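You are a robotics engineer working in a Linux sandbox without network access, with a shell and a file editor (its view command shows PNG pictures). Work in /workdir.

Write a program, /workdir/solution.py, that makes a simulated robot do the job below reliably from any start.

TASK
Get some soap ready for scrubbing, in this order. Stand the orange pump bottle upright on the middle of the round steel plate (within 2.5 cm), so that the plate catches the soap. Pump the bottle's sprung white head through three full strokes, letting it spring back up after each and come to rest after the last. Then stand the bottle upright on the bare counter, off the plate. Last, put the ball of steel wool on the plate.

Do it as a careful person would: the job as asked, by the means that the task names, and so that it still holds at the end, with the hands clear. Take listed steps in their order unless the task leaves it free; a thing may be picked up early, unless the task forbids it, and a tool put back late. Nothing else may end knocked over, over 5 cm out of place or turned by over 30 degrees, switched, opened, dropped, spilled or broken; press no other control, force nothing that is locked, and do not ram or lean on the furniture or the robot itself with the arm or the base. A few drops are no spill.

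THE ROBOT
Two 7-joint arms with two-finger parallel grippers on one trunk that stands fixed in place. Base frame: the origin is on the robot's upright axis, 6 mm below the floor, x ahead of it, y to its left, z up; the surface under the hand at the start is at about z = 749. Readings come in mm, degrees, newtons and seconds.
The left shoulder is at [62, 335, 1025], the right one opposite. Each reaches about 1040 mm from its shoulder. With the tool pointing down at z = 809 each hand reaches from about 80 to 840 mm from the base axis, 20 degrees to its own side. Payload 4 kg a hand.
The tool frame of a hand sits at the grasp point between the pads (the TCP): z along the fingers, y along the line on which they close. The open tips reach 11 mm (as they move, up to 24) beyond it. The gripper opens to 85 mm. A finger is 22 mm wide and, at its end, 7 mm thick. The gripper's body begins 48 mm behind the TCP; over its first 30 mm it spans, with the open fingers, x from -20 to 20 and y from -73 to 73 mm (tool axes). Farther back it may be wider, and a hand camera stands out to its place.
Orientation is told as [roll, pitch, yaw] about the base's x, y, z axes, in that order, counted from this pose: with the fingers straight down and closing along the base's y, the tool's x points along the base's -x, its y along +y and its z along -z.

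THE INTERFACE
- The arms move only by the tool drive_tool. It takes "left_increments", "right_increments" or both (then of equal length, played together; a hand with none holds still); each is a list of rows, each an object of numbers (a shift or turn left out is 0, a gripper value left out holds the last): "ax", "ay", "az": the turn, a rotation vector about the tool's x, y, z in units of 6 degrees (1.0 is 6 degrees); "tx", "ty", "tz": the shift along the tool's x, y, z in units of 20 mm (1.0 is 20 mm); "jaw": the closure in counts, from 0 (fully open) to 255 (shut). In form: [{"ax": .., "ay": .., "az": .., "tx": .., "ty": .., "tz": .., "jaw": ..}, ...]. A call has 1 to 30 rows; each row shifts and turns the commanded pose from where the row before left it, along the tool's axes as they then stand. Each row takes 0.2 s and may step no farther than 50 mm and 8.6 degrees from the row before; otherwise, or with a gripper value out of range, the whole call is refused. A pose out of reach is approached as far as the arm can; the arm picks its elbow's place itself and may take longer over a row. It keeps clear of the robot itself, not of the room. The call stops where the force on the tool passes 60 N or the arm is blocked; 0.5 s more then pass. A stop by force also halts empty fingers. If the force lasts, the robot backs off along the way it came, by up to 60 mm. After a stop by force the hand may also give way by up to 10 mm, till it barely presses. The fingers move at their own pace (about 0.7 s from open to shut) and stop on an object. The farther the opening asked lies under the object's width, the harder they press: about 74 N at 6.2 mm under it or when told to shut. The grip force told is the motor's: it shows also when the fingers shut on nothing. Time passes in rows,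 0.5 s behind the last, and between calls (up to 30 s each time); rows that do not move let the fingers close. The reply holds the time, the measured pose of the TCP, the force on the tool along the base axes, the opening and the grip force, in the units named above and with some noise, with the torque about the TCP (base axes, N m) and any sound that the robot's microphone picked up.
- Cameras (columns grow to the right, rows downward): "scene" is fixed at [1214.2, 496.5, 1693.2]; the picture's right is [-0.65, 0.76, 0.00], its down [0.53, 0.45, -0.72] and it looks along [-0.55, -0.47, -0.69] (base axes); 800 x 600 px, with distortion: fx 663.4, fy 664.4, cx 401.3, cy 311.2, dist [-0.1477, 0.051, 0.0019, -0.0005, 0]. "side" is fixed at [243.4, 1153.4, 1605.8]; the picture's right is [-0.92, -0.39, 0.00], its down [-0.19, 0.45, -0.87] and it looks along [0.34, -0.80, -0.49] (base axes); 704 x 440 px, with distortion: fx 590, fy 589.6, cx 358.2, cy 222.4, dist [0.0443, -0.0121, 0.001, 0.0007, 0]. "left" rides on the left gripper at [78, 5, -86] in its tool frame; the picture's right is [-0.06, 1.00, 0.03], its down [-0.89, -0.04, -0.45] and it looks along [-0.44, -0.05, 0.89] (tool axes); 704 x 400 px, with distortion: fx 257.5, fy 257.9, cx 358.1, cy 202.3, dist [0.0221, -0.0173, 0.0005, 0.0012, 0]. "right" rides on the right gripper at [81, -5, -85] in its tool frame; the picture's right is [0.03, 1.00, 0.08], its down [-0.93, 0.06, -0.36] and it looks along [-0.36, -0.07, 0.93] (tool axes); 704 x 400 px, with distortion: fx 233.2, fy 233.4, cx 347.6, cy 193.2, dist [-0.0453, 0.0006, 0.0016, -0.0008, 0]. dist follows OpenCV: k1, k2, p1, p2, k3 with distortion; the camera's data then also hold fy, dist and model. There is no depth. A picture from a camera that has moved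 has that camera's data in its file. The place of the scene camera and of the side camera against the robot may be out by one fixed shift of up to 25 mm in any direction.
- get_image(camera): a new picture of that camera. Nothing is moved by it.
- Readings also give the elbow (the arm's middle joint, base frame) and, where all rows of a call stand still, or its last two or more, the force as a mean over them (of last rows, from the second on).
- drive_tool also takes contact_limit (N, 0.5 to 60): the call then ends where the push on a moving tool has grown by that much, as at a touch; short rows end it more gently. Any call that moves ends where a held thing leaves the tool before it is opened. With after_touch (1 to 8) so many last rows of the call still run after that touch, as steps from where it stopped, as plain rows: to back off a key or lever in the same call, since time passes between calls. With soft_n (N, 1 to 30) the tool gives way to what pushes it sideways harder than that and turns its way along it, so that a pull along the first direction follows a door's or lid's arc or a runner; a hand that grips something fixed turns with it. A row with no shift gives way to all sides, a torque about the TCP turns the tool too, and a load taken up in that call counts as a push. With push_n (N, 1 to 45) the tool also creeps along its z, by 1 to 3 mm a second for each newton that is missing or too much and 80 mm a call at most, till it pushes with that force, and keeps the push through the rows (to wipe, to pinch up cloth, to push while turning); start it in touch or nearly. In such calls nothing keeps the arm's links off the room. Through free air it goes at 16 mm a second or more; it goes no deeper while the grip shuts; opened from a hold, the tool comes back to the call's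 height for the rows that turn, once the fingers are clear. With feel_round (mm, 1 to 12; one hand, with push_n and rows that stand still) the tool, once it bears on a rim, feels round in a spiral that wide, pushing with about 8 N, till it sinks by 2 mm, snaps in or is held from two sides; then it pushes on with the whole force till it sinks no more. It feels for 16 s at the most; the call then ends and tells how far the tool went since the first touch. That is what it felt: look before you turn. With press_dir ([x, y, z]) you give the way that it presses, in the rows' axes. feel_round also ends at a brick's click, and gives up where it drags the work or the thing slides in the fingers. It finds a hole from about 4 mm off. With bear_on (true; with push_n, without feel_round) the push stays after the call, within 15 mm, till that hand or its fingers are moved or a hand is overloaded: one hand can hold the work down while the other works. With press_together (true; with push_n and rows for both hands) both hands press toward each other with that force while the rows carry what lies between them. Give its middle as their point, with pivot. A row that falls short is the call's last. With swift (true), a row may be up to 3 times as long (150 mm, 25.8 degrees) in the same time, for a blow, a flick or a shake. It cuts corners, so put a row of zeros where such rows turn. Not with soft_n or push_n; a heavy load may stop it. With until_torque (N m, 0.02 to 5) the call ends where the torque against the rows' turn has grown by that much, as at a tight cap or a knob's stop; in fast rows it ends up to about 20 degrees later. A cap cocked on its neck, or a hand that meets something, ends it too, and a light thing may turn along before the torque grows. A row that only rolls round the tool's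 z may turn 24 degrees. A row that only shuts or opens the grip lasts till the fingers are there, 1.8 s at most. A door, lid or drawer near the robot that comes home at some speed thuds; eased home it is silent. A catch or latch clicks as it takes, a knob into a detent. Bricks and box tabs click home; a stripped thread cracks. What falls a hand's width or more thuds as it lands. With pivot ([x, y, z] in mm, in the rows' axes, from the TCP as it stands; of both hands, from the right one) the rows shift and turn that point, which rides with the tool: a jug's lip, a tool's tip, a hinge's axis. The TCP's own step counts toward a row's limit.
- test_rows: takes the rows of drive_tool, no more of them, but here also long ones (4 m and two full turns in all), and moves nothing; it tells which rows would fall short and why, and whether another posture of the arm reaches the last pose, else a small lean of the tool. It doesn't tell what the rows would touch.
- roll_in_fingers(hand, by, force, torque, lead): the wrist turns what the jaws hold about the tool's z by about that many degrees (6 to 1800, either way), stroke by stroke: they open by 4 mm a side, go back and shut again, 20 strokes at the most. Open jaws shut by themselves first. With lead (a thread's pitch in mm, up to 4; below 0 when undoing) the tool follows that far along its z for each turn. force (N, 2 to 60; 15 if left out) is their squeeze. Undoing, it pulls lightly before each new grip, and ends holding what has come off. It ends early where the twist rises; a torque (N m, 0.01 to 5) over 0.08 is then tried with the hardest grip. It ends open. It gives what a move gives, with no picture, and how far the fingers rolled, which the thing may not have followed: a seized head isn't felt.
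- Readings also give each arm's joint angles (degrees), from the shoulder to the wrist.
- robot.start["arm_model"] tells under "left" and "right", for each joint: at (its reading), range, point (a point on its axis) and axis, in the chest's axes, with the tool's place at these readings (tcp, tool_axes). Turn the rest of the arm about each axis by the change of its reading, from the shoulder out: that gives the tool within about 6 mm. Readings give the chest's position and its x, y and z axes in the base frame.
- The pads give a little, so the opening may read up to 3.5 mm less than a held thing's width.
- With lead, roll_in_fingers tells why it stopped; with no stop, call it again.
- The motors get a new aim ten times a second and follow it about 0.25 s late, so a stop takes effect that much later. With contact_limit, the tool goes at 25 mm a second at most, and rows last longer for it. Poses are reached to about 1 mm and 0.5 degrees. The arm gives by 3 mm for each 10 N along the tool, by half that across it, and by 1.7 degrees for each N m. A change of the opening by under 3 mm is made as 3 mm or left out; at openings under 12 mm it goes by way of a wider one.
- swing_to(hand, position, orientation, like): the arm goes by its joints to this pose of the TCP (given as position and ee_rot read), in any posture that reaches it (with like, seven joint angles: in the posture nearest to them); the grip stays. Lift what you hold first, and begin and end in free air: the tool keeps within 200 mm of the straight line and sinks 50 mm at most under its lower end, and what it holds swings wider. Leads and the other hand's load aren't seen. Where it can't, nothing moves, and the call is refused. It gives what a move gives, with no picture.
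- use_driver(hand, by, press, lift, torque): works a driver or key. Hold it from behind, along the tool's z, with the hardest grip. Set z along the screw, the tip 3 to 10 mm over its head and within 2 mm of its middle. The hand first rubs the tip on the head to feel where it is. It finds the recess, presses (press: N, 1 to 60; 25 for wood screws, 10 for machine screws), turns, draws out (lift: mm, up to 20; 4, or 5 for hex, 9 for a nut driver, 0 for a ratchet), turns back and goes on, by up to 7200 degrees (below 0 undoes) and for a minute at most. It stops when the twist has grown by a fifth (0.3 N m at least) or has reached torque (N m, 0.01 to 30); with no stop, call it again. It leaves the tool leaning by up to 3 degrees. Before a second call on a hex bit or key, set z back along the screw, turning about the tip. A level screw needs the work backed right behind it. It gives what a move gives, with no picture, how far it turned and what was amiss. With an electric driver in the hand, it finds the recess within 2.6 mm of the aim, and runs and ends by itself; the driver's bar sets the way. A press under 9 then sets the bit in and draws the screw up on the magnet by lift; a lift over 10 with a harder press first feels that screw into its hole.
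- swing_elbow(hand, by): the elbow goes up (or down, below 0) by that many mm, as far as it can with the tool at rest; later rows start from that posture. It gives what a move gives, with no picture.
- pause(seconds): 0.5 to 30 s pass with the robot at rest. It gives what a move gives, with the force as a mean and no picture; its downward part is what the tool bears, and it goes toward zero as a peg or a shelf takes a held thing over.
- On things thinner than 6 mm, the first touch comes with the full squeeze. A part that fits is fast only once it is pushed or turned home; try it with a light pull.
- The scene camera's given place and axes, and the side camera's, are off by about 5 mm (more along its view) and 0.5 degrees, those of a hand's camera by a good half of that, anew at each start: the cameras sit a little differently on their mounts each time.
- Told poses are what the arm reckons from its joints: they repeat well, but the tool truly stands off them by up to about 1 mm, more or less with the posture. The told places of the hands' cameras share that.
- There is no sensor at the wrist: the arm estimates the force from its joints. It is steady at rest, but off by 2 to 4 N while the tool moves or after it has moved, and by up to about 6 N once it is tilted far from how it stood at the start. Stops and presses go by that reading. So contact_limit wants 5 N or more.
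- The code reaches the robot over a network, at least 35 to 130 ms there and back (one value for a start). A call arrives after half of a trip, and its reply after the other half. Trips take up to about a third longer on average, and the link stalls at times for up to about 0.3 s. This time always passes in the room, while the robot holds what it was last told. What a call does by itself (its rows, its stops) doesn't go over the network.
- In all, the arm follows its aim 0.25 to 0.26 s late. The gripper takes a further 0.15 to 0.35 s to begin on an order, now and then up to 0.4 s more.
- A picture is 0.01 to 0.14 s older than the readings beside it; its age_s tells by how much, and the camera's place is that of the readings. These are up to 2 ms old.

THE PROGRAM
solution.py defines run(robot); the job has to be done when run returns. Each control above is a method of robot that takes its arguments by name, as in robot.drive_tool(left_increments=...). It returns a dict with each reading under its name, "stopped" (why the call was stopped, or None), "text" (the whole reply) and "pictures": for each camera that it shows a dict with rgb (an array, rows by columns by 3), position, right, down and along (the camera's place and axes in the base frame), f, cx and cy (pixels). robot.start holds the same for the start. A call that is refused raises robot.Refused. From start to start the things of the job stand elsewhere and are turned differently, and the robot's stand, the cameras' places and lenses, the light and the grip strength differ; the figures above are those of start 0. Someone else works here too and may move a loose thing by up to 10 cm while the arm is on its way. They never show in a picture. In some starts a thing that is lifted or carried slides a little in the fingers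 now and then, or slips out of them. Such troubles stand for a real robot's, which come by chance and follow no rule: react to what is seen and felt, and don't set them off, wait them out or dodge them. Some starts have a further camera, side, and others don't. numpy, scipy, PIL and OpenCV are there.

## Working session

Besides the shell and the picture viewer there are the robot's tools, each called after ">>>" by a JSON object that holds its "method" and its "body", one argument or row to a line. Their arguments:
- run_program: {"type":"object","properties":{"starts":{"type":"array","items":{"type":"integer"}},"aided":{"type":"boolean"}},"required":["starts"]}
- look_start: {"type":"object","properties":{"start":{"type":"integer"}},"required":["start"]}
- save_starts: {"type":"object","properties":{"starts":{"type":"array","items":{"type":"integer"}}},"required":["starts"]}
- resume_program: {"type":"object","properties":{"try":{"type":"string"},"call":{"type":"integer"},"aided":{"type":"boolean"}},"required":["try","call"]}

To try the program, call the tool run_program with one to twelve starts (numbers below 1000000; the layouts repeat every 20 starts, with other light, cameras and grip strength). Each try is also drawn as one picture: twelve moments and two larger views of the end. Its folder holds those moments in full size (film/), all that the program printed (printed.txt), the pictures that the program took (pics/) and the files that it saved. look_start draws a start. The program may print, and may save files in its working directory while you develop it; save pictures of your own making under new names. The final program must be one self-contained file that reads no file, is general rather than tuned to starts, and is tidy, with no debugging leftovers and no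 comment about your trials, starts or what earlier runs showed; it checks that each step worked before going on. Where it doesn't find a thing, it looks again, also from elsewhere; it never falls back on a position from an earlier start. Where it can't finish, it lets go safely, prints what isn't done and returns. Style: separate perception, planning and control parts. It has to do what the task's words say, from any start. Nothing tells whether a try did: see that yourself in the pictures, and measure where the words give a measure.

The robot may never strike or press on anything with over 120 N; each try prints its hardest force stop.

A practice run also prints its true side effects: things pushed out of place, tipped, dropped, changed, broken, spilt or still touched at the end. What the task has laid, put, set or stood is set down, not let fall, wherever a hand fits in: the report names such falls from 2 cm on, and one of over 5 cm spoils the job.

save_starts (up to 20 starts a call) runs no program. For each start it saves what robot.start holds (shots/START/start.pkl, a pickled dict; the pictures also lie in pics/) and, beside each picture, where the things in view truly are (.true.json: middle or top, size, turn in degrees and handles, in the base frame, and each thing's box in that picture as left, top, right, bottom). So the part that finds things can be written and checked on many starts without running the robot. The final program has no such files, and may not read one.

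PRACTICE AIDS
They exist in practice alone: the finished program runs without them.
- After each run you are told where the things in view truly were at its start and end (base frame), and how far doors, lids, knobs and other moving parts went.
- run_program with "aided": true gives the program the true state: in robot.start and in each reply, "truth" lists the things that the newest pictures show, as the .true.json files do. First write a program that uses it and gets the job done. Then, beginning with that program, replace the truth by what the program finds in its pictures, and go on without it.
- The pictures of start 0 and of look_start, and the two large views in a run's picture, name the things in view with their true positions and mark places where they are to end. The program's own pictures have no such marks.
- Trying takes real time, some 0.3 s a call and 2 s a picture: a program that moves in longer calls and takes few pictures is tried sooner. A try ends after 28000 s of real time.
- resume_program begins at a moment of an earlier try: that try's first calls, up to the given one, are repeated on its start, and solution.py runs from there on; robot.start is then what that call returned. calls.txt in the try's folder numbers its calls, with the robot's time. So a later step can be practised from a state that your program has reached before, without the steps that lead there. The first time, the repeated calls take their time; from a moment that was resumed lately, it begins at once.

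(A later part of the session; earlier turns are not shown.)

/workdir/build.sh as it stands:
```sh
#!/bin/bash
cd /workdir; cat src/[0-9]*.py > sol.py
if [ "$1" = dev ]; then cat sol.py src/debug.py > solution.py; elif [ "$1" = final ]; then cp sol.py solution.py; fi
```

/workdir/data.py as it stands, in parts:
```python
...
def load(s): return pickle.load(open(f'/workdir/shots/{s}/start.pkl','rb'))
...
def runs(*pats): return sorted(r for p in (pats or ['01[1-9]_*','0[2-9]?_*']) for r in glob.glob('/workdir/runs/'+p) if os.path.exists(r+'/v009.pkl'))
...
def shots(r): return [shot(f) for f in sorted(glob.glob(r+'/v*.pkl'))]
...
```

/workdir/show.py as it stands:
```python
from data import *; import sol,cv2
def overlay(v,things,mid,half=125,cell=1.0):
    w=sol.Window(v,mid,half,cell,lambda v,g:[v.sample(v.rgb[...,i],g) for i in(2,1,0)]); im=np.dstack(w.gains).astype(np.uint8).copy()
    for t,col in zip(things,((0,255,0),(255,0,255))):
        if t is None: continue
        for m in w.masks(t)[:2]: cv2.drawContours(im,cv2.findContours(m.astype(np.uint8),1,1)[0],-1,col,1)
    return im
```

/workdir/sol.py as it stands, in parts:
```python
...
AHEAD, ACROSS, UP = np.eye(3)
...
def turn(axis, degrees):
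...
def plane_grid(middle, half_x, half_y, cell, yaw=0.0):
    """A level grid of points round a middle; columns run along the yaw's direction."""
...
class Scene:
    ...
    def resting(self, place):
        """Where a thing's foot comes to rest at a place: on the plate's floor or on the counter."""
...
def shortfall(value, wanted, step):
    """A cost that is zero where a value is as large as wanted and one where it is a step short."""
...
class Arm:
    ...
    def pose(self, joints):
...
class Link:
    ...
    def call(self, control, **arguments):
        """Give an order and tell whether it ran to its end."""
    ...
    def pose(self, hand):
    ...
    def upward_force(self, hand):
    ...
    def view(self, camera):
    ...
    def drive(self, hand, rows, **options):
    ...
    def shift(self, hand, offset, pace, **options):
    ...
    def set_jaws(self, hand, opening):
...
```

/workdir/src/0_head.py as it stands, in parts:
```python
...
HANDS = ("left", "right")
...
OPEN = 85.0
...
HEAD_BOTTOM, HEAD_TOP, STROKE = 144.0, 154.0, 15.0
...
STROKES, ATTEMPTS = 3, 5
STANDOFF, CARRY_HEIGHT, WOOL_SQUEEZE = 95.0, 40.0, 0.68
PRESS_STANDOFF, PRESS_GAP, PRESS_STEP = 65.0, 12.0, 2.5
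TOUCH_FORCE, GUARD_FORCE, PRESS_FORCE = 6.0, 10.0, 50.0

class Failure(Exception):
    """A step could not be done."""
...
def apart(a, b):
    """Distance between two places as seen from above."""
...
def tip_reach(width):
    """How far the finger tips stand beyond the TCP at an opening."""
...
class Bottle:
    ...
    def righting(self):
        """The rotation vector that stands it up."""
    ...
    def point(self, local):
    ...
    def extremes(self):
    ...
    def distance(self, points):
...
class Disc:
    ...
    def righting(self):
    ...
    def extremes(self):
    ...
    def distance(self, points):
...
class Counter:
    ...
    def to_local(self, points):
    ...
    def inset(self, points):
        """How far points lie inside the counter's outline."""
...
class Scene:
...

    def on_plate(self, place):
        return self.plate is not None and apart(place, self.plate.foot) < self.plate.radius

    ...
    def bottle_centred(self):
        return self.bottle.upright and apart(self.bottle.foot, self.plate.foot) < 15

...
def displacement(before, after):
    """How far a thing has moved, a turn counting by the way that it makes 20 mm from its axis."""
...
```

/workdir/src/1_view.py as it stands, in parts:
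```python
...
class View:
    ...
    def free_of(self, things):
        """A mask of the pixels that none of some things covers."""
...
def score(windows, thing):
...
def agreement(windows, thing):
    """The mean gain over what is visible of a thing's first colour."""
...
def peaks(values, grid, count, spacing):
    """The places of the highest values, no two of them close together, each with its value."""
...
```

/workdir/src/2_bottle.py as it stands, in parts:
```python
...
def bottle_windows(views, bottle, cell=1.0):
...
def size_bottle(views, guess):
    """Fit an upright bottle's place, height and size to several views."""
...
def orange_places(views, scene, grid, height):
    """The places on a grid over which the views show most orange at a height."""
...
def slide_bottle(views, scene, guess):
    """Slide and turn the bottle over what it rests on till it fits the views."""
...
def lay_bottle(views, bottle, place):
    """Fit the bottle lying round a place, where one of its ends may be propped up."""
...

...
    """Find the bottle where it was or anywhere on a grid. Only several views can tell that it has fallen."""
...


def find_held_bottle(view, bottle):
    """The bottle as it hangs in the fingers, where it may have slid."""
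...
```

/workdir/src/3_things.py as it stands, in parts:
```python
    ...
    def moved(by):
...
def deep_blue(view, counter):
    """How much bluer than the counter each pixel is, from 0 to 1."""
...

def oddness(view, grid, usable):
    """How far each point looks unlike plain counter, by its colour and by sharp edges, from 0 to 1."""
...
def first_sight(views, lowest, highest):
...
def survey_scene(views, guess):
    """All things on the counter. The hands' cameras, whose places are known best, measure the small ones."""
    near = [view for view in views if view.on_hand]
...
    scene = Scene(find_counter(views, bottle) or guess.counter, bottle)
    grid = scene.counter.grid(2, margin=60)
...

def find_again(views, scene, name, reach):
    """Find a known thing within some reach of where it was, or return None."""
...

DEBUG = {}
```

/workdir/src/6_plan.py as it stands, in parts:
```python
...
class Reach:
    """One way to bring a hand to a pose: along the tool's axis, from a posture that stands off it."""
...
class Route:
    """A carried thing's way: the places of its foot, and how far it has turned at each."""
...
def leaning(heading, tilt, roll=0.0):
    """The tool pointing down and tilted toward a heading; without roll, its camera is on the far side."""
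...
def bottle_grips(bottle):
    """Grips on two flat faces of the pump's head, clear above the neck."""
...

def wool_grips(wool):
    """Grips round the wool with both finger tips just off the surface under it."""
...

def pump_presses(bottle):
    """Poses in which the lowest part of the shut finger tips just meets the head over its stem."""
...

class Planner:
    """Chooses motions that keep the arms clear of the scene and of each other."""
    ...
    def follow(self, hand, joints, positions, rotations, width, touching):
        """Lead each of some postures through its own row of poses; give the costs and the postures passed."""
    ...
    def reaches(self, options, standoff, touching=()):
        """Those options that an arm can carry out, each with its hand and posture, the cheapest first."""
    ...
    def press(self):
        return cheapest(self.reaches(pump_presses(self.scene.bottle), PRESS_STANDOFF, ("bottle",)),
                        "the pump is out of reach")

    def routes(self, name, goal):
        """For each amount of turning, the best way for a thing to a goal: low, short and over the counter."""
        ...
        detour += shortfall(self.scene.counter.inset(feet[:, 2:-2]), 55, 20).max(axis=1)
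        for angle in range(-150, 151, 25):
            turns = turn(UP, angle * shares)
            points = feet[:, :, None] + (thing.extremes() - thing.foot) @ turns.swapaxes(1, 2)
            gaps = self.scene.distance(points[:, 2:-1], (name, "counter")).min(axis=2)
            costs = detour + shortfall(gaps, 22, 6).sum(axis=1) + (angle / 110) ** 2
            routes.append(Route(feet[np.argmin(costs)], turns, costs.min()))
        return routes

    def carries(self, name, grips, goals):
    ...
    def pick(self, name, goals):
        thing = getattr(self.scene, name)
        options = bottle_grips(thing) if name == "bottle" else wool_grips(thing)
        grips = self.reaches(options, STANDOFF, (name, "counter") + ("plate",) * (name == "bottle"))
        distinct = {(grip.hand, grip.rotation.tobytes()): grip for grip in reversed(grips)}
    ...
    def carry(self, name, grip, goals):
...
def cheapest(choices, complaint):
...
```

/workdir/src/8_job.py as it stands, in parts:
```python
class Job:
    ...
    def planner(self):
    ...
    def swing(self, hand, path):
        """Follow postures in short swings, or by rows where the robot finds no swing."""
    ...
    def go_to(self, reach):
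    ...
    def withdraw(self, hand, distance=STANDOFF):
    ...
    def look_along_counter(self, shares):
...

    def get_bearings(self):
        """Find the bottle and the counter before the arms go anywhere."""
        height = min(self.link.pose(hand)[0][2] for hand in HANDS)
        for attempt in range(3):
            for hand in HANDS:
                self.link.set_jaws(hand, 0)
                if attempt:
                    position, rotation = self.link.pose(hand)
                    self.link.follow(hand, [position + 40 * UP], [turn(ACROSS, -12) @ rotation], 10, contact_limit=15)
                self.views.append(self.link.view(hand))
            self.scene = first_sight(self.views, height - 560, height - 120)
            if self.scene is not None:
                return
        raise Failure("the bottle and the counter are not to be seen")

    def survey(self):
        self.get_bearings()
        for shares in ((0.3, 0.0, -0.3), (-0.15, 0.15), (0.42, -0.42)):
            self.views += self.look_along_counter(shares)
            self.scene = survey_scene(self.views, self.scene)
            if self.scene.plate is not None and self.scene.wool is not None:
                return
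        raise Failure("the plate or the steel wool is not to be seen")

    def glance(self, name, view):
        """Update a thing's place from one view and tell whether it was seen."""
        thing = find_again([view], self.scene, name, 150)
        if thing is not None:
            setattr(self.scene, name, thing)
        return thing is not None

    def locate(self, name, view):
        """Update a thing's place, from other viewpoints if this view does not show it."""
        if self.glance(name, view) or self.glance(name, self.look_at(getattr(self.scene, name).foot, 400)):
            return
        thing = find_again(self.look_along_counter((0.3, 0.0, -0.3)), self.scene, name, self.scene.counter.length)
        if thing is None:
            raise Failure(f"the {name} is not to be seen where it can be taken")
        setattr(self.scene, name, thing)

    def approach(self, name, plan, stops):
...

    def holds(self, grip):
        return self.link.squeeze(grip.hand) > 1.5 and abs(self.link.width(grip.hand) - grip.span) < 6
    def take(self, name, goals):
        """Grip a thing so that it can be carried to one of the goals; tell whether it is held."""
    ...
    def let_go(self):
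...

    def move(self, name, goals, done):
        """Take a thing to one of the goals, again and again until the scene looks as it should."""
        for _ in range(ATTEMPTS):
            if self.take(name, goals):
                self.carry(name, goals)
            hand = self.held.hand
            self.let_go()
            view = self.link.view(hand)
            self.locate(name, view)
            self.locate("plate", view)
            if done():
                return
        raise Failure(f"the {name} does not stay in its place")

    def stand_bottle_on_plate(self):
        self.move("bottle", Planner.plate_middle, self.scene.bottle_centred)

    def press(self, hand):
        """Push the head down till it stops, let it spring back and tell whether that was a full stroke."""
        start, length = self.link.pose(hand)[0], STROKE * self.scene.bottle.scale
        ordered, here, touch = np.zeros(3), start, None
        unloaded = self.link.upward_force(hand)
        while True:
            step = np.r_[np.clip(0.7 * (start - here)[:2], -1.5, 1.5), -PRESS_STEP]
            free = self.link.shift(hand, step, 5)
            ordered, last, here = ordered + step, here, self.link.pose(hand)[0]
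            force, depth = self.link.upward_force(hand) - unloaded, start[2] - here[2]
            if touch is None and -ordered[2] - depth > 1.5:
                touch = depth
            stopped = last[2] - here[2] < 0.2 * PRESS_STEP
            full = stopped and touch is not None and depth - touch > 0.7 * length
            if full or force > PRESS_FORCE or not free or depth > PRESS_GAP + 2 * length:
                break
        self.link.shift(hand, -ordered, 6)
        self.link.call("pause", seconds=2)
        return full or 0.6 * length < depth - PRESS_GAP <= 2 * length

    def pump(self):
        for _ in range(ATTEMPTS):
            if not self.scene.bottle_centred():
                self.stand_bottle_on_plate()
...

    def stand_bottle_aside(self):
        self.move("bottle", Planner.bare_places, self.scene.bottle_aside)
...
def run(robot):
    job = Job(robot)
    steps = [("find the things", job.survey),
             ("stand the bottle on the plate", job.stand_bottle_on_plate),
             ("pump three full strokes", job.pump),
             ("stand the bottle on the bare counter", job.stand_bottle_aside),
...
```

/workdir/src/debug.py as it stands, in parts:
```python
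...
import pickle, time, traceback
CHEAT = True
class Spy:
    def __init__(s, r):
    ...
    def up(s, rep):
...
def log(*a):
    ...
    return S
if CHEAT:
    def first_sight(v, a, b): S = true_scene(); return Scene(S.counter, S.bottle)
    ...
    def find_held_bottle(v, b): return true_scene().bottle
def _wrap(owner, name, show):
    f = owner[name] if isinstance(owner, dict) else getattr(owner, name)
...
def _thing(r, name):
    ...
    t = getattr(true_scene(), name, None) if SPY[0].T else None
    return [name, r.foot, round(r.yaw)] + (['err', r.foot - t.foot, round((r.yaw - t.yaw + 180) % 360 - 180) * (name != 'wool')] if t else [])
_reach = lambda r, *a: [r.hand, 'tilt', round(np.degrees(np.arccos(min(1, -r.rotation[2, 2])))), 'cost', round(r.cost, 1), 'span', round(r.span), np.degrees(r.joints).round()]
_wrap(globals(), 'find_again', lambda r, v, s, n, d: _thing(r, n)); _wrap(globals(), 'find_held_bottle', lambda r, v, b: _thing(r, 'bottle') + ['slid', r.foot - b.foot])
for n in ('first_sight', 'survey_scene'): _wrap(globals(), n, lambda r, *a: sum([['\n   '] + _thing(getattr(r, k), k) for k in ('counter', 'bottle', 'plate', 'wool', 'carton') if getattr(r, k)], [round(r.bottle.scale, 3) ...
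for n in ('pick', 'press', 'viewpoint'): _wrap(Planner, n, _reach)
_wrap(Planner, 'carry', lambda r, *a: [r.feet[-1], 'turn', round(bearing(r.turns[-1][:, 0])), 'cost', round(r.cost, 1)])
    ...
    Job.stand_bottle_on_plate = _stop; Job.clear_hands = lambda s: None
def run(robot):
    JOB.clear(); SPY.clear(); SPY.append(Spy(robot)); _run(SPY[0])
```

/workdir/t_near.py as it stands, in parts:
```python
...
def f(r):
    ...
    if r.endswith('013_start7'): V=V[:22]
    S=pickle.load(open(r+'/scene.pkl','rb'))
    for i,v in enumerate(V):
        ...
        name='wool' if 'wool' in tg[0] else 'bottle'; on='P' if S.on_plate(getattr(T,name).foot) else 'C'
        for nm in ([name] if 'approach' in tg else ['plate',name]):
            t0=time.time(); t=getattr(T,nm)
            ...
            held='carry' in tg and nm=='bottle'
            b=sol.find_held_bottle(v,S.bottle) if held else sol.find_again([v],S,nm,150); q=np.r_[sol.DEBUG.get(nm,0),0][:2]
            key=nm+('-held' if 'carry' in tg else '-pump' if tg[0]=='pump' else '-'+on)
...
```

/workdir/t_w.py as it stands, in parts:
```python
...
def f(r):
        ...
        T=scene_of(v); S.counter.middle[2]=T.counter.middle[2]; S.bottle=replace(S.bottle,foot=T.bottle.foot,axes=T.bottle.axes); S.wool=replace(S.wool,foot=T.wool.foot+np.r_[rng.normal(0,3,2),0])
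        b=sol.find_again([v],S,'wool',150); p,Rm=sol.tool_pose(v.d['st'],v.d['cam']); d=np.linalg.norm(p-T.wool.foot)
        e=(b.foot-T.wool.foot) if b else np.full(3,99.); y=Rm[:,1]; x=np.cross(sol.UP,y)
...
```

```bash
cd /workdir && python - <<'E'
import re,glob,ast
for f in sorted(glob.glob('runs/01[1-3]_*/log.txt')):
    L=open(f).read().split('\n'); idx=[i for i,l in enumerate(L) if 'press ->' in l]
    if len(idx)<2: continue
    rows=[re.search(r'drv \w 1 (\[.*?\]) (\[.*?\]) \S+ \S+ (\S+)',l) for l in L[idx[0]:idx[1]]]; rows=[r for r in rows if r]
    z0=ast.literal_eval(rows[0][1])[2]
    print(f[14:-8],' '.join(f"{z0-ast.literal_eval(r[1])[2]:.1f}/{ast.literal_eval(r[2])[2]:.0f}/{float(r[3]):.0f}" for r in rows[4:]))
E
```

```text
0 10.2/-1/-0 11.3/2/-0 11.5/6/0 12.8/7/1 14.2/8/3 15.2/10/4 16.6/11/5 17.9/13/6 19.2/14/8 20.7/16/9 22.2/18/10 23.3/19/12 25.0/20/13 26.2/22/14 26.6/25/15
14 10.3/-0/-0 10.8/2/-0 10.9/7/-0 12.0/9/1 13.7/11/3 15.3/13/4 16.4/14/5 18.2/17/7 19.7/20/8 21.1/21/10 22.4/23/11 23.8/25/12 25.2/27/14 26.7/29/15 27.8/31/16 28.2/35/17
1 10.1/-2/-0 10.4/1/-0 10.5/4/-0 10.5/6/-0 11.8/8/1 13.0/10/2 13.9/11/3 15.3/12/4 16.1/14/5 17.2/15/6 18.2/17/7 19.4/18/8 20.5/20/10 21.4/21/10 22.7/23/12 23.6/24/13 24.8/25/14 26.0/26/15 26.6/26/16 28.0/28/17 28.1/30/17
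10 10.6/2/-0 11.1/4/-0 11.4/5/-0 12.3/7/1 13.6/7/2 14.9/8/4 15.9/10/5 17.4/12/6 19.0/12/7 20.3/11/9 21.6/13/10 22.8/15/11 24.1/16/12 25.3/18/14 26.8/18/15 27.8/19/16 28.1/21/17
3 9.7/-1/-0 11.1/2/-0 12.8/4/2 14.6/5/3 16.2/6/5 18.3/8/7 19.9/9/9 22.2/10/11 24.5/12/13 25.9/13/14 28.0/14/16 28.3/16/17
9 9.2/0/-0 10.8/2/-0 11.7/5/1 13.6/7/3 15.3/9/4 16.7/11/6 18.6/13/8 20.2/14/9 22.6/16/11 23.8/17/13 25.8/19/15 27.6/20/16 27.9/26/16
11 9.5/-1/-0 11.2/0/1 13.8/1/4 16.5/2/6 17.9/3/7 19.5/3/9 21.2/4/11 23.9/3/14 25.5/4/15 25.9/7/15 26.0/9/15 26.0/11/15 26.1/15/15 26.1/17/15 26.2/20/15 26.2/22/15 26.2/26/15 26.4/28/15 26.4/31/15 26.5/33/15 26.5/36/15 26.5/38/15 25.2/3/14
12 9.7/2/-0 11.6/2/-0 12.8/4/2 14.8/4/3 16.8/5/5 18.2/5/7 20.1/6/9 22.2/7/11 24.0/8/13 25.9/8/14 27.8/8/16 28.6/11/17 28.7/13/17
13 8.5/-1/-0 10.4/1/-0 10.5/4/-0 11.2/6/1 12.0/8/2 13.1/9/2 14.4/10/4 15.8/12/5 16.9/13/6 18.1/14/7 19.3/15/9 20.7/17/10 21.7/18/11 23.5/20/12 24.2/21/14 25.7/22/15 26.1/25/15
15 9.8/1/-0 10.0/4/-0 10.1/6/-0 11.0/10/1 11.8/10/1 12.6/12/2 13.6/14/3 14.6/15/4 15.8/16/5 17.0/18/6 17.5/20/7 18.8/21/8 19.8/23/9 21.0/26/10 21.9/25/11 23.0/27/12 24.2/28/13 24.9/30/14 25.5/31/15 25.5/34/15
16 10.5/1/-0 11.2/2/-0 11.3/5/-0 11.7/7/0 12.5/9/1 14.3/11/2 15.3/10/4 16.2/12/5 17.4/12/6 18.6/15/7 20.0/17/8 21.1/19/9 22.4/20/10 23.1/20/11 24.3/21/12 25.4/21/14 26.5/22/15 26.7/26/15
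2 9.2/2/-0 9.4/5/-0 9.4/8/-0 10.2/10/0 11.6/10/2 12.3/13/3 13.2/13/4 14.5/15/5 15.7/16/6 16.9/19/7 17.5/18/8 19.0/22/9 20.0/24/10 21.4/25/11 22.1/26/12 22.9/27/13 24.6/30/15 25.4/31/16 26.7/32/17 26.9/34/17
28 9.4/-0/-0 9.8/2/-0 9.9/5/-0 11.4/8/1 12.8/9/2 13.7/9/4 15.4/12/5 16.4/14/6 17.7/14/7 18.9/15/8 20.2/16/10 21.9/16/12 22.7/18/12 24.0/20/14 25.2/21/15 25.5/23/15
4 9.6/1/-0 11.8/2/-0 12.0/5/-0 12.6/7/0 14.2/8/2 15.7/10/4 16.9/11/5 18.6/13/6 20.1/14/8 21.5/15/9 23.0/17/11 24.5/18/12 25.9/19/14 27.4/21/15 27.4/24/15
5 10.2/0/-0 11.9/3/-0 12.0/6/-0 12.0/9/-0 12.9/11/1 14.2/13/2 15.2/15/3 16.5/18/4 17.6/18/5 18.4/20/6 19.5/22/7 20.6/23/8 21.9/26/10 22.6/27/10 23.9/28/12 25.2/30/13 26.1/32/14 27.2/34/15 27.8/36/15 27.8/39/15
6 9.5/1/-0 10.2/4/-0 11.1/6/1 12.9/7/2 14.5/9/4 16.1/10/6 17.6/10/7 19.4/10/9 21.6/12/11 22.9/14/12 24.4/16/14 26.0/14/15 27.2/14/16 27.3/18/16
7 9.1/2/-0 9.6/5/-0 9.8/7/-0 9.9/10/-0 10.8/12/1 12.1/14/2 13.0/15/3 14.0/17/4 14.8/18/5 16.1/20/6 17.0/21/7 18.2/23/8 19.5/24/9 20.1/25/10 21.3/27/11 22.3/28/12 23.5/30/13 24.7/32/14 25.8/34/16 25.9/37/16
```

```bash
cd /workdir && export OMP_NUM_THREADS=1 && python - <<'E'
p='src/2_bottle.py'; s=open(p).read()
a=s.index('def find_known_bottle'); b=s.index('def find_held_bottle')
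s=s[:a]+'''def best_bottle(views, fits):
    """The best of some fits, if the views show mostly orange where its body is."""
    bottle = max(fits, key=lambda fit: score(bottle_windows(views, fit), fit))
    DEBUG["bottle"] = agreement(bottle_windows(views, bottle), bottle)
    return bottle if agreement(bottle_windows(views, bottle), bottle) > 0 else None


def find_known_bottle(views, grid, scene):
    """Find the bottle, whose size is known, standing or lying anywhere on a grid."""
    old = scene.bottle
    standing = [slide_bottle(views, scene, replace(old, foot=scene.resting(place), axes=turn(UP, old.yaw)))
                for place in orange_places(views, scene, grid, 60 * old.scale)]
    lying = [lay_bottle(views, old, place) for place in orange_places(views, scene, grid, old.radius)]
    return best_bottle(views, standing + [fit for fit in lying if fit.axes[2, 2] < 0.7])


'''+s[b:]
open(p,'w').write(s)

p='src/3_things.py'; s=open(p).read()
a=s.index('def find_again'); b=s.index('DEBUG = {}')
s=s[:a]+'''def find_again(views, scene, name):
    """Find a known thing anywhere on the counter, or return None."""
    finders = {"bottle": find_known_bottle, "plate": find_plate, "wool": find_wool}
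    return finders[name](views, scene.counter.grid(2, margin=60), scene)


def track(view, scene, name):
    """Find a known thing near its last place in a single view, or return None."""
    thing = getattr(scene, name)
    if name == "bottle":
        return best_bottle([view], [slide_bottle([view], scene, thing)])
    grid = plane_grid(np.r_[thing.foot[:2], scene.counter.middle[2]], 130 + thing.radius, 130 + thing.radius, 1.6)
    return (find_plate if name == "plate" else find_wool)([view], grid, scene)


'''+s[b:]
s=s.replace('''def oddness(''','''def carton_moved(view, scene):
    """Whether a view shows the carton's blue well outside its known outline."""
    def changed(by):
        return replace(carton, foot=carton.foot + (*by[:2], 0), yaw=carton.yaw + by[2])

    carton, blue = scene.carton, deep_blue(view, scene.counter)
    stray = blue * view.free_of([replace(carton, size=carton.size + 24, foot=carton.foot - 8 * UP)]) * (1 - view.free_of([replace(carton, size=carton.size + (200, 200, 0))]))
    return stray.sum() * (np.linalg.norm(carton.foot + 100 * UP - view.origin) / view.focal[0]) ** 2


def oddness(''')
open(p,'w').write(s)
for p in ('t_near.py','t_w.py'):
    s=open(p).read().replace("sol.find_again([v],S,nm,150)","sol.track(v,S,nm)").replace("sol.find_again([v],S,'wool',150)","sol.track(v,S,'wool')"); open(p,'w').write(s)
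E
./build.sh; cat > t_x.py <<'E'
from show import *; from mont import mont
from multiprocessing import Pool
from dataclasses import replace
np.set_printoptions(precision=0,suppress=True,linewidth=200)
def f(r):
    S=pickle.load(open(r+'/scene.pkl','rb')); R=[]; rng=np.random.default_rng(0)
    for v in shots(r)[9:]:
        if 'approach' not in v.d['tag']: continue
        a=rng.uniform(0,7); S2=replace(S,carton=replace(S.carton,foot=S.carton.foot+60*np.array([np.cos(a),np.sin(a),0])))
        R.append((sol.carton_moved(v,S),sol.carton_moved(v,S2),v.f[14:]))
    return R
R=sum(Pool(2).map(f,runs()),[]); E=np.array([r[:2] for r in R]); print(np.percentile(E,[10,25,50,75,90,97,100],axis=0).T); print([(round(r[0]),r[2]) for r in sorted(R)[::-1][:10]])
E
python t_x.py
```

```text
[[    0.     0.     0.     0.     9.   626.  3188.]
 [    0.     0.   964.  4297.  8873. 12862. 24205.]]
[(3188, '013_start12/v029.pkl'), (1511, '012_start3/v015.pkl'), (1383, '013_start28/v022.pkl'), (1351, '012_start3/v016.pkl'), (1323, '013_start4/v025.pkl'), (810, '013_start16/v022.pkl'), (586, '013_start16/v021.pkl'), (554, '012_start10/v029.pkl'), (214, '013_start13/v026.pkl'), (174, '013_start4/v026.pkl')]
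```

```bash
cd /workdir && export OMP_NUM_THREADS=1 && python - <<'E'
p='src/3_things.py'; s=open(p).read()
a=s.index('def carton_moved'); b=s.index('def oddness('); s=s[:a]+s[b:]
s=s.replace('''    bottle = size_bottle(near, find_known_bottle(near[-3:], guess.counter.grid(4), guess) or guess.bottle)
''','''    bottle = size_bottle(near, guess.bottle)
''')
open(p,'w').write(s)

p='src/0_head.py'; s=open(p).read()
s=s.replace('''    def on_plate(self, place):''','''    def lift(self, height):
        """Correct the height of the counter and of all that is on it."""
        self.counter.middle = self.counter.middle + height * UP
        for thing in filter(None, (self.bottle, self.plate, self.wool, self.carton)):
            thing.foot = thing.foot + height * UP

    def on_plate(self, place):''')
s=s.replace("self.plate.foot) < 15","self.plate.foot) < 16")
s=s.replace("PRESS_STANDOFF, PRESS_GAP, PRESS_STEP = 65.0, 12.0, 2.5\nTOUCH_FORCE, GUARD_FORCE, PRESS_FORCE = 6.0, 10.0, 50.0","PRESS_STANDOFF, PRESS_GAP, PRESS_STEP, PRESS_LAG = 65.0, 12.0, 2.5, 31.0\nTOUCH_FORCE, GUARD_FORCE, PRELOAD_FORCE, PRESS_FORCE = 6.0, 10.0, 20.0, 45.0")
open(p,'w').write(s)

p='src/6_plan.py'; s=open(p).read()
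s=s.replace('''def wool_grips(wool):''','''def fallen_grips(bottle):
    """Grips round the lying body from over the head's end, so that the hand stays above when it is stood up."""
    return [Reach(bottle.point((0, 0, height)), leaning(bottle.yaw + 180, tilt, roll), ((tilt - 35) / 25) ** 2,
                  OPEN, 2 * bottle.radius)
            for height in (60, 72) for tilt in range(10, 61, 10) for roll in (0, 180)]


def wool_grips(wool):''')
a=s.index('def pump_presses'); b=s.index('class Planner')
s=s[:a]+'''def tip_touches(point):
    """Poses in which the lowest part of the shut finger tips just meets a point from above."""
    touches = []
    for heading, tilt in itertools.product(range(0, 360, 20), (-20, 0, 15, 25, 35, 45)):
        rotation = leaning(heading, tilt)
        touches.append(Reach(point - rotation @ (-9 * np.sign(tilt), 0, tip_reach(0)), rotation, (tilt / 22) ** 2))
    return touches


'''+s[b:]
s=s.replace('''        return cheapest(self.reaches(pump_presses(self.scene.bottle), PRESS_STANDOFF, ("bottle",)),
                        "the pump is out of reach")
''','''        options = tip_touches(self.scene.bottle.point((2, 0, HEAD_TOP)))
        return cheapest(self.reaches(options, PRESS_STANDOFF, ("bottle",)), "the pump is out of reach")

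    def probe(self):
        """A way to feel the counter at a bare place near the plate."""
        grid = self.scene.counter.grid(10)
        room = np.minimum(self.scene.distance(grid + UP, ("counter",)), self.scene.counter.inset(grid))
        places = peaks(-shortfall(room, 60, 5) - apart(grid, self.scene.plate.foot) / 100, grid, 3, 80)
        options = [option for place, _ in places for option in tip_touches(place)]
        return cheapest(self.reaches(options, PRESS_STANDOFF, ("counter",)), "the counter is out of reach")
''')
a=s.index('        for angle in range(-150, 151, 25):'); b=s.index('        return routes')
s=s[:a]+'''        for angle in range(-150, 151, 25):
            turns = turn(UP, angle * shares) @ Rotation.from_rotvec(np.outer(shares, thing.righting())).as_matrix()
            offsets = (thing.extremes() - thing.foot) @ turns.swapaxes(1, 2)
            raised = feet - np.outer(offsets[..., 2].min(axis=1), UP)
            gaps = self.scene.distance((raised[:, :, None] + offsets)[:, 2:-1], (name, "counter")).min(axis=2)
            costs = detour + shortfall(gaps, 22, 6).sum(axis=1) + (angle / 110) ** 2
            routes.append(Route(raised[np.argmin(costs)], turns, costs.min()))
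'''+s[b:]
s=s.replace('''        options = bottle_grips(thing) if name == "bottle" else wool_grips(thing)
''','''        options = (wool_grips if name == "wool" else bottle_grips if thing.upright else fallen_grips)(thing)
''')
open(p,'w').write(s)

p='src/8_job.py'; s=open(p).read()
a=s.index('    def get_bearings'); b=s.index('    def holds')
s=s[:a]+'''    def get_bearings(self):
        """Find the bottle and the counter before the arms go anywhere; at most the wrists turn to see more."""
        height = min(self.link.pose(hand)[0][2] for hand in HANDS)
        for attempt in range(4):
            for hand in HANDS:
                joints = self.link.joints(hand)
                if attempt:
                    self.swing(hand, [joints, np.r_[joints[:6], joints[6] - np.copysign(0.8, joints[6])]])
                self.link.set_jaws(hand, 0)
                self.views.append(self.link.view(hand))
            self.scene = first_sight(self.views, height - 560, height - 120)
            if self.scene is not None:
                return
        raise Failure("the bottle and the counter are not to be seen")

    def survey(self):
        self.get_bearings()
        for shares in ((0.3, 0.0, -0.3), (-0.15, 0.15), (0.42, -0.42)):
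            self.views += self.look_along_counter(shares)
            self.scene = survey_scene(self.views, self.scene)
            if self.scene.plate is not None and self.scene.wool is not None:
                return
        raise Failure("the plate or the steel wool is not to be seen")

    def feel_counter(self):
        """Touch the counter lightly, as the cameras give its height only roughly."""
        reach = self.planner().probe()
        self.link.set_jaws(reach.hand, 0)
        self.go_to(reach)
        if self.link.follow(reach.hand, [reach.position + 16 * UP], [reach.rotation], 5, contact_limit=GUARD_FORCE):
            touched = not self.link.shift(reach.hand, -32 * UP, 1.2, contact_limit=TOUCH_FORCE)
            error = (self.link.pose(reach.hand)[0] - reach.position)[2]
            self.scene.lift(error if touched and abs(error) < 13 else 0)
        self.withdraw(reach.hand, PRESS_STANDOFF)

    def glance(self, name, view):
        """Update a thing's place from one view and tell whether it was seen."""
        thing = track(view, self.scene, name)
        if thing is not None:
            setattr(self.scene, name, thing)
        return thing is not None

    def search(self, name):
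        """Find a thing anew: from either side of its last place, and then from all along the counter."""
        counter, views = self.scene.counter, []
        last = np.clip(counter.to_local(getattr(self.scene, name).foot)[0] / counter.length, -0.25, 0.25)
        for shares in ((last + 0.12, last - 0.12), (-0.35, 0.0, 0.4)):
            views += self.look_along_counter(shares)
            thing = find_again(views, self.scene, name)
            if thing is not None:
                setattr(self.scene, name, thing)
                return
        raise Failure(f"the {name} is not to be seen on the counter")

    def locate(self, name, view):
        """Make sure of a thing's place: a view that shows it where it should be will do, else it is searched for."""
        expected = getattr(self.scene, name)
        if not (self.glance(name, view) and displacement(expected, getattr(self.scene, name)) < 20):
            self.search(name)

    def approach(self, name, plan, stops):
        """Bring a hand to a thing, looking at each stop on the way, and begin anew if the thing has moved."""
        for _ in range(ATTEMPTS):
            planned, reach = getattr(self.scene, name), plan(self.planner())
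            self.go_to(reach)
            self.link.set_jaws(reach.hand, reach.opening)
            for back in stops:
                aimed = getattr(self.scene, name)
                aim = reach.moved(planned, aimed)
                arrived = self.link.follow(aim.hand, [aim.position - back * aim.rotation[:, 2]], [aim.rotation], 5,
                                           contact_limit=GUARD_FORCE)
                seen = self.glance(name, self.link.view(aim.hand))
                found = getattr(self.scene, name)
                if not (arrived and seen and displacement(planned, found) < 25 and displacement(aimed, found) < 9 + back / 6):
                    break
            else:
                return aim
            self.withdraw(aim.hand, stops[0] + (self.link.pose(aim.hand)[0] - aim.position) @ aim.rotation[:, 2])
            self.search(name)
        raise Failure(f"the hand does not get to the {name}")

'''+s[b:]
a=s.index('    def move(self'); b=s.index('    def stand_bottle_aside')
s=s[:a]+'''    def move(self, name, goals, done):
        """Take a thing to one of the goals, again and again until the scene looks as it should."""
        for _ in range(ATTEMPTS):
            placed = self.take(name, goals) and self.carry(name, goals)
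            hand = self.held.hand
            self.let_go()
            if placed:
                view = self.link.view(hand)
                self.locate(name, view)
                if self.scene.on_plate(getattr(self.scene, name).foot):
                    self.locate("plate", view)
            else:
                self.search(name)
            if done():
                return
        raise Failure(f"the {name} does not stay in its place")

    def stand_bottle_on_plate(self):
        self.move("bottle", Planner.plate_middle, self.scene.bottle_centred)

    def press(self, hand):
        """Push the head down step by step till it stops, let it spring back and tell whether that was a full stroke."""
        (start, rotation), length = self.link.pose(hand), STROKE * self.scene.bottle.scale
        ordered, depths, touch = np.zeros(3), [-np.inf, 0.0], np.inf
        unloaded = self.link.upward_force(hand)
        while depths[-1] < PRESS_GAP + 2 * length:
            step = np.r_[np.clip(0.7 * (start - self.link.pose(hand)[0])[:2], -1.5, 1.5), -PRESS_STEP]
            if not self.link.shift(hand, step, 5):
                break
            ordered += step
            depths.append(start[2] - self.link.pose(hand)[0][2])
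            lag, force = -ordered[2] - depths[-1], self.link.upward_force(hand) - unloaded
            touch = min(touch, depths[-1]) if lag > 1.5 else np.inf
            if depths[-1] - depths[-3] < 0.8 and (depths[-1] - touch > 0.7 * length or force > PRELOAD_FORCE):
                break
            if lag > PRESS_LAG or force > PRESS_FORCE:
                self.link.drive(hand, [{}] * 10, push_n=PRESS_FORCE, press_dir=(-UP @ rotation).tolist())
                break
        self.link.shift(hand, -ordered, 6)
        self.link.follow(hand, [start], [rotation], 5)
        self.link.call("pause", seconds=2)
        return 0.5 * length < depths[-1] - PRESS_GAP < 2 * length

    def pump(self):
        for _ in range(ATTEMPTS):
            if not self.scene.bottle_centred():
                self.stand_bottle_on_plate()
            aim = self.approach("bottle", Planner.press, (PRESS_STANDOFF, PRESS_GAP))
            aimed = self.scene.bottle
            while self.strokes < STROKES:
                view = self.link.view(aim.hand)
                self.glance("plate", view)
                in_place = self.glance("bottle", view) and displacement(aimed, self.scene.bottle) < 8
                if not (in_place and self.scene.bottle_centred() and self.press(aim.hand)):
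                    break
                self.strokes += 1
            self.withdraw(aim.hand, PRESS_STANDOFF)
            if self.strokes == STROKES:
                return
            self.search("bottle")
        raise Failure(f"only {self.strokes} full strokes were made")

'''+s[b:]
s=s.replace('''    steps = [("find the things", job.survey),
''','''    steps = [("find the things", job.survey),
             ("feel the counter's height", job.feel_counter),
''')
open(p,'w').write(s)

p='src/debug.py'; s=open(p).read()
a=s.index('if CHEAT:'); b=s.index('def _wrap'); s=s[:a]+s[b:]
s=s.replace("CHEAT = True\n","")
s=s.replace("_wrap(globals(), 'find_again', lambda r, v, s, n, d: _thing(r, n));","[_wrap(globals(), f, lambda r, v, s, n: _thing(r, n) + ['q', (100 * np.array(DEBUG[n])).round()]) for f in ('find_again', 'track')];")
s=s.replace("return [name, r.foot, round(r.yaw)] +","return [name, r.foot, round(r.yaw)] + (['LYING', r.axes[:, 2]] if name == 'bottle' and not r.upright else []) +")
s=s.replace("for n in ('pick', 'press', 'viewpoint')","_wrap(Scene, 'lift', lambda r, s, h: [round(h, 1)] + _thing(s.counter, 'counter'))\nfor n in ('pick', 'press', 'viewpoint', 'probe')")
s=s.replace("def run(robot):\n    JOB.clear()","#HOOK\ndef run(robot):\n    JOB.clear()")
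open(p,'w').write(s)
E
cat > rep.py <<'E'
import sys,glob,re,pickle,numpy as np
for r in sorted(sum((glob.glob(f'/workdir/runs/{a}*') for a in sys.argv[1:]),[])):
    try: L=open(r+'/log.txt').read().split('\n')
    except OSError: print(r,'no log'); continue
    P=open(r+'/printed.txt').read(); err={}
    for l in L:
        m=re.search(r'(track|find_again|find_held_bottle|lift \S+) (\w+) .*err \[(.*?)\]',l)
        if m and 'LYING' not in l:
            e=np.array(m[3].split(),float); k=m[2]; err[k]=max(err.get(k,-99),round(float(e[2] if k=='counter' else np.hypot(*e[:2]))))
    now=[float(m[1]) for l in L if (m:=re.search(r'drv .* (-?[\d.]+) \d+$',l))]; pk=[]; top=0
    for x in now:
        top=max(top,x)
        if x<0.5 and top>1.5: pk.append(top); top=0
    print(r[14:],'t',L[-2].split()[0],'done',P.count('Done:'),err,'strokes',pk,'search',sum('find_again' in l for l in L),*[l for l in P.split('\n') if 'because' in l])
    for l in L:
        if re.search('REFUSED|LIKE|NONE|False|find_again',l) or ('STOPPED' in l and 'touch' not in l and 'contact' not in l): print('     ',l[:130])
E
./build.sh dev && python -c "import solution"
```

```text
(no output)
```

>>> {"method": "run_program", "body": {
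  "starts": [1,17,18,19],
  "aided": true
}}

```text
start 1: the program ran to its end; ended at 242 s after 166 calls; force stops 0; side effects: none; picture: runs/014_start1/film.png
truly, at the start (base frame, mm): hand wash bottle middle [548.0, -170.0, 835.0], turned -112.0 degrees; steel side plate middle [758.0, -307.0, 775.0], turned 79.0 degrees; hand wash pump middle [526.0, -161.0, 937.0], slid to -0.0 (shut 0.0, open 17.0); utility counter top [781.0, -74.0, 767.0], turned 133.0 degrees; steel scourer middle [902.0, 30.0, 785.0]; lantern charging cradle middle [515.0, -378.0, 781.0], turned -137.0 degrees; lantern charger wall switch middle [654.0, -512.0, 942.0], turned to -11.0 degrees (shut -11.0, open 11.0); lantern charging cradle plug middle [596.0, -574.0, 938.0], turned -137.0 degrees
truly, at the end (base frame, mm): hand wash bottle middle [517.0, -167.0, 835.0], turned -88.0 degrees; steel side plate middle [758.0, -306.0, 775.0], turned 78.0 degrees; hand wash pump middle [493.0, -168.0, 937.0], slid to -0.0 (shut 0.0, open 17.0); utility counter top [781.0, -74.0, 767.0], turned 133.0 degrees; steel scourer middle [756.0, -306.0, 789.0]; yard door bolt middle [247.0, -615.0, 1036.0], slid to 0.0 (shut 0.0, open 53.0); lantern charging cradle plug middle [596.0, -574.0, 938.0], turned -137.0 degrees; lantern charger wall switch middle [654.0, -512.0, 942.0], turned to -11.0 degrees (shut -11.0, open 11.0)
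truly, parts that move: hand wash pump slides from 0 (shut) to 17 (open) mm: -0 at the start, -0 to 16.9 on the way, -0 at the end; lantern charger wall switch turns from -11 (shut) to 11 (open) degrees: -11 at the start, -11 to -11 on the way, -11 at the end; yard door bolt slides from 0 (shut) to 53 (open) mm: 0 at the start, 0 to 0 on the way, 0 at the end; top utility drawer slides from 0 (shut) to 338 (open) mm: 0 at the start, 0 to 0 on the way, 0 at the end
Done: find the things
Done: feel the counter's height
Done: stand the bottle on the plate
Done: pump three full strokes
Done: stand the bottle on the bare counter
Done: put the steel wool on the plate

start 17: the program ran to its end; ended at 208 s after 148 calls; force stops 0; side effects: none; picture: runs/014_start17/film.png
truly, at the start (base frame, mm): hand wash bottle middle [498.0, -177.0, 839.0], turned 24.0 degrees; steel side plate middle [649.0, 81.0, 779.0], turned -136.0 degrees; hand wash pump middle [507.0, -198.0, 941.0], slid to -0.0 (shut 0.0, open 17.0); utility counter top [811.0, 67.0, 771.0], turned 142.0 degrees; steel scourer middle [765.0, 302.0, 789.0]; yard door bolt middle [369.0, -548.0, 1048.0], slid to 0.0 (shut 0.0, open 53.0)
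truly, at the end (base frame, mm): hand wash bottle middle [528.0, -60.0, 839.0], turned 22.0 degrees; steel side plate middle [648.0, 82.0, 779.0], turned -137.0 degrees; hand wash pump middle [537.0, -81.0, 941.0], slid to -0.0 (shut 0.0, open 17.0); utility counter top [811.0, 67.0, 771.0], turned 142.0 degrees; steel scourer middle [648.0, 90.0, 793.0]; yard door bolt middle [369.0, -548.0, 1048.0], slid to 0.0 (shut 0.0, open 53.0)
truly, parts that move: hand wash pump slides from 0 (shut) to 17 (open) mm: -0 at the start, -0 to 16.9 on the way, -0 at the end; yard door bolt slides from 0 (shut) to 53 (open) mm: 0 at the start, 0 to 0 on the way, 0 at the end; bag clip arm turns from 0 (shut) to 60 (open) degrees: -0 at the start, -0 to -0 on the way, -0 at the end; lantern charger wall switch turns from -11 (shut) to 11 (open) degrees: -11 at the start, -11 to -11 on the way, -11 at the end; laundry cupboard door turns from 0 (shut) to 105 (open) degrees: 0 at the start, 0 to 0 on the way, 0 at the end; top utility drawer slides from 0 (shut) to 337 (open) mm: 45.8 at the start, 45.8 to 45.8 on the way, 45.8 at the end; bag clip arm turns from 0 (shut) to 60 (open) degrees: -0 at the start, -0 to -0 on the way, -0 at the end; bag clip arm turns from 0 (shut) to 60 (open) degrees: -0 at the start, -0 to -0 on the way, -0 at the end
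Done: find the things
Done: feel the counter's height
Done: stand the bottle on the plate
Done: pump three full strokes
Done: stand the bottle on the bare counter
Done: put the steel wool on the plate

start 18: the program ran to its end; ended at 248 s after 151 calls; force stops 0; side effects: none; picture: runs/014_start18/film.png
truly, at the start (base frame, mm): hand wash bottle middle [515.0, -134.0, 812.0], turned 175.0 degrees; steel side plate middle [714.0, -220.0, 759.0], turned 128.0 degrees; hand wash pump middle [516.0, -113.0, 902.0], slid to -0.0 (shut 0.0, open 15.0); utility counter top [766.0, -103.0, 752.0], turned 132.0 degrees; steel scourer middle [798.0, -30.0, 768.0]; yard door bolt middle [288.0, -572.0, 1019.0], slid to 0.0 (shut 0.0, open 47.0); checked towel middle [578.0, 488.0, 1040.0], its own corners [[675.0, 399.0, 914.0], [506.0, 590.0, 906.0], [476.0, 571.0, 909.0], [653.0, 388.0, 904.0]], 10% lying open; lantern charging cradle plug middle [595.0, -541.0, 922.0], turned -138.0 degrees; lantern charger wall switch middle [647.0, -487.0, 926.0], turned to -11.0 degrees (shut -11.0, open 11.0); lantern charging cradle middle [527.0, -367.0, 766.0], turned -138.0 degrees
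truly, at the end (base frame, mm): hand wash bottle middle [422.0, -255.0, 812.0], turned 158.0 degrees; steel side plate middle [714.0, -220.0, 759.0], turned 128.0 degrees; hand wash pump middle [430.0, -236.0, 902.0], slid to -0.0 (shut 0.0, open 15.0); utility counter top [766.0, -103.0, 752.0], turned 132.0 degrees; steel scourer middle [717.0, -226.0, 772.0]; yard door bolt middle [288.0, -572.0, 1019.0], slid to 0.0 (shut 0.0, open 47.0); lantern charging cradle plug middle [595.0, -541.0, 922.0], turned -138.0 degrees; lantern charger wall switch middle [647.0, -487.0, 926.0], turned to -11.0 degrees (shut -11.0, open 11.0); checked towel middle [578.0, 488.0, 1040.0], its own corners [[675.0, 399.0, 914.0], [506.0, 590.0, 906.0], [476.0, 571.0, 909.0], [653.0, 388.0, 904.0]], 10% lying open
truly, parts that move: hand wash pump slides from 0 (shut) to 15 (open) mm: -0 at the start, -0 to 14.9 on the way, -0 at the end; yard door bolt slides from 0 (shut) to 47 (open) mm: 0 at the start, 0 to 0 on the way, 0 at the end; lantern charger wall switch turns from -11 (shut) to 11 (open) degrees: -11 at the start, -11 to -11 on the way, -11 at the end; top utility drawer slides from 0 (shut) to 298 (open) mm: 0 at the start, 0 to 0 on the way, 0 at the end
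Done: find the things
Done: feel the counter's height
Done: stand the bottle on the plate
Done: pump three full strokes
Done: stand the bottle on the bare counter
Done: put the steel wool on the plate

start 19: the program ran to its end; ended at 218 s after 147 calls; force stops 0; side effects: none; picture: runs/014_start19/film.png
truly, at the start (base frame, mm): hand wash bottle middle [360.0, -343.0, 758.0], turned -62.0 degrees; steel side plate middle [641.0, -61.0, 704.0], turned -70.0 degrees; hand wash pump middle [342.0, -352.0, 849.0], slid to -0.0 (shut 0.0, open 15.0); utility counter top [752.0, -109.0, 697.0], turned 131.0 degrees; steel scourer middle [842.0, -36.0, 714.0]; lantern charging cradle plug middle [570.0, -546.0, 855.0], turned -139.0 degrees; lantern charger wall switch middle [623.0, -493.0, 859.0], turned to -11.0 degrees (shut -11.0, open 11.0); lantern charging cradle cord middle [553.0, -512.0, 735.0]; lantern charging cradle middle [505.0, -369.0, 711.0], turned -139.0 degrees
truly, at the end (base frame, mm): hand wash bottle middle [674.0, -259.0, 758.0], turned -136.0 degrees; steel side plate middle [641.0, -61.0, 704.0], turned -70.0 degrees; hand wash pump middle [659.0, -244.0, 849.0], slid to -0.0 (shut 0.0, open 15.0); utility counter top [752.0, -109.0, 697.0], turned 131.0 degrees; steel scourer middle [639.0, -62.0, 717.0]; checked towel middle [574.0, 490.0, 954.0], its own corners [[670.0, 399.0, 826.0], [503.0, 596.0, 818.0], [473.0, 575.0, 824.0], [648.0, 388.0, 818.0]], 9% lying open
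truly, parts that move: hand wash pump slides from 0 (shut) to 15 (open) mm: -0 at the start, -0 to 15 on the way, -0 at the end; lantern charger wall switch turns from -11 (shut) to 11 (open) degrees: -11 at the start, -11 to -11 on the way, -11 at the end; yard door bolt slides from 0 (shut) to 47 (open) mm: 0 at the start, 0 to 0 on the way, 0 at the end; top utility drawer slides from 0 (shut) to 300 (open) mm: 0 at the start, 0 to 0 on the way, 0 at the end
Done: find the things
Done: feel the counter's height
Done: stand the bottle on the plate
Done: pump three full strokes
Done: stand the bottle on the bare counter
Done: put the steel wool on the plate
```

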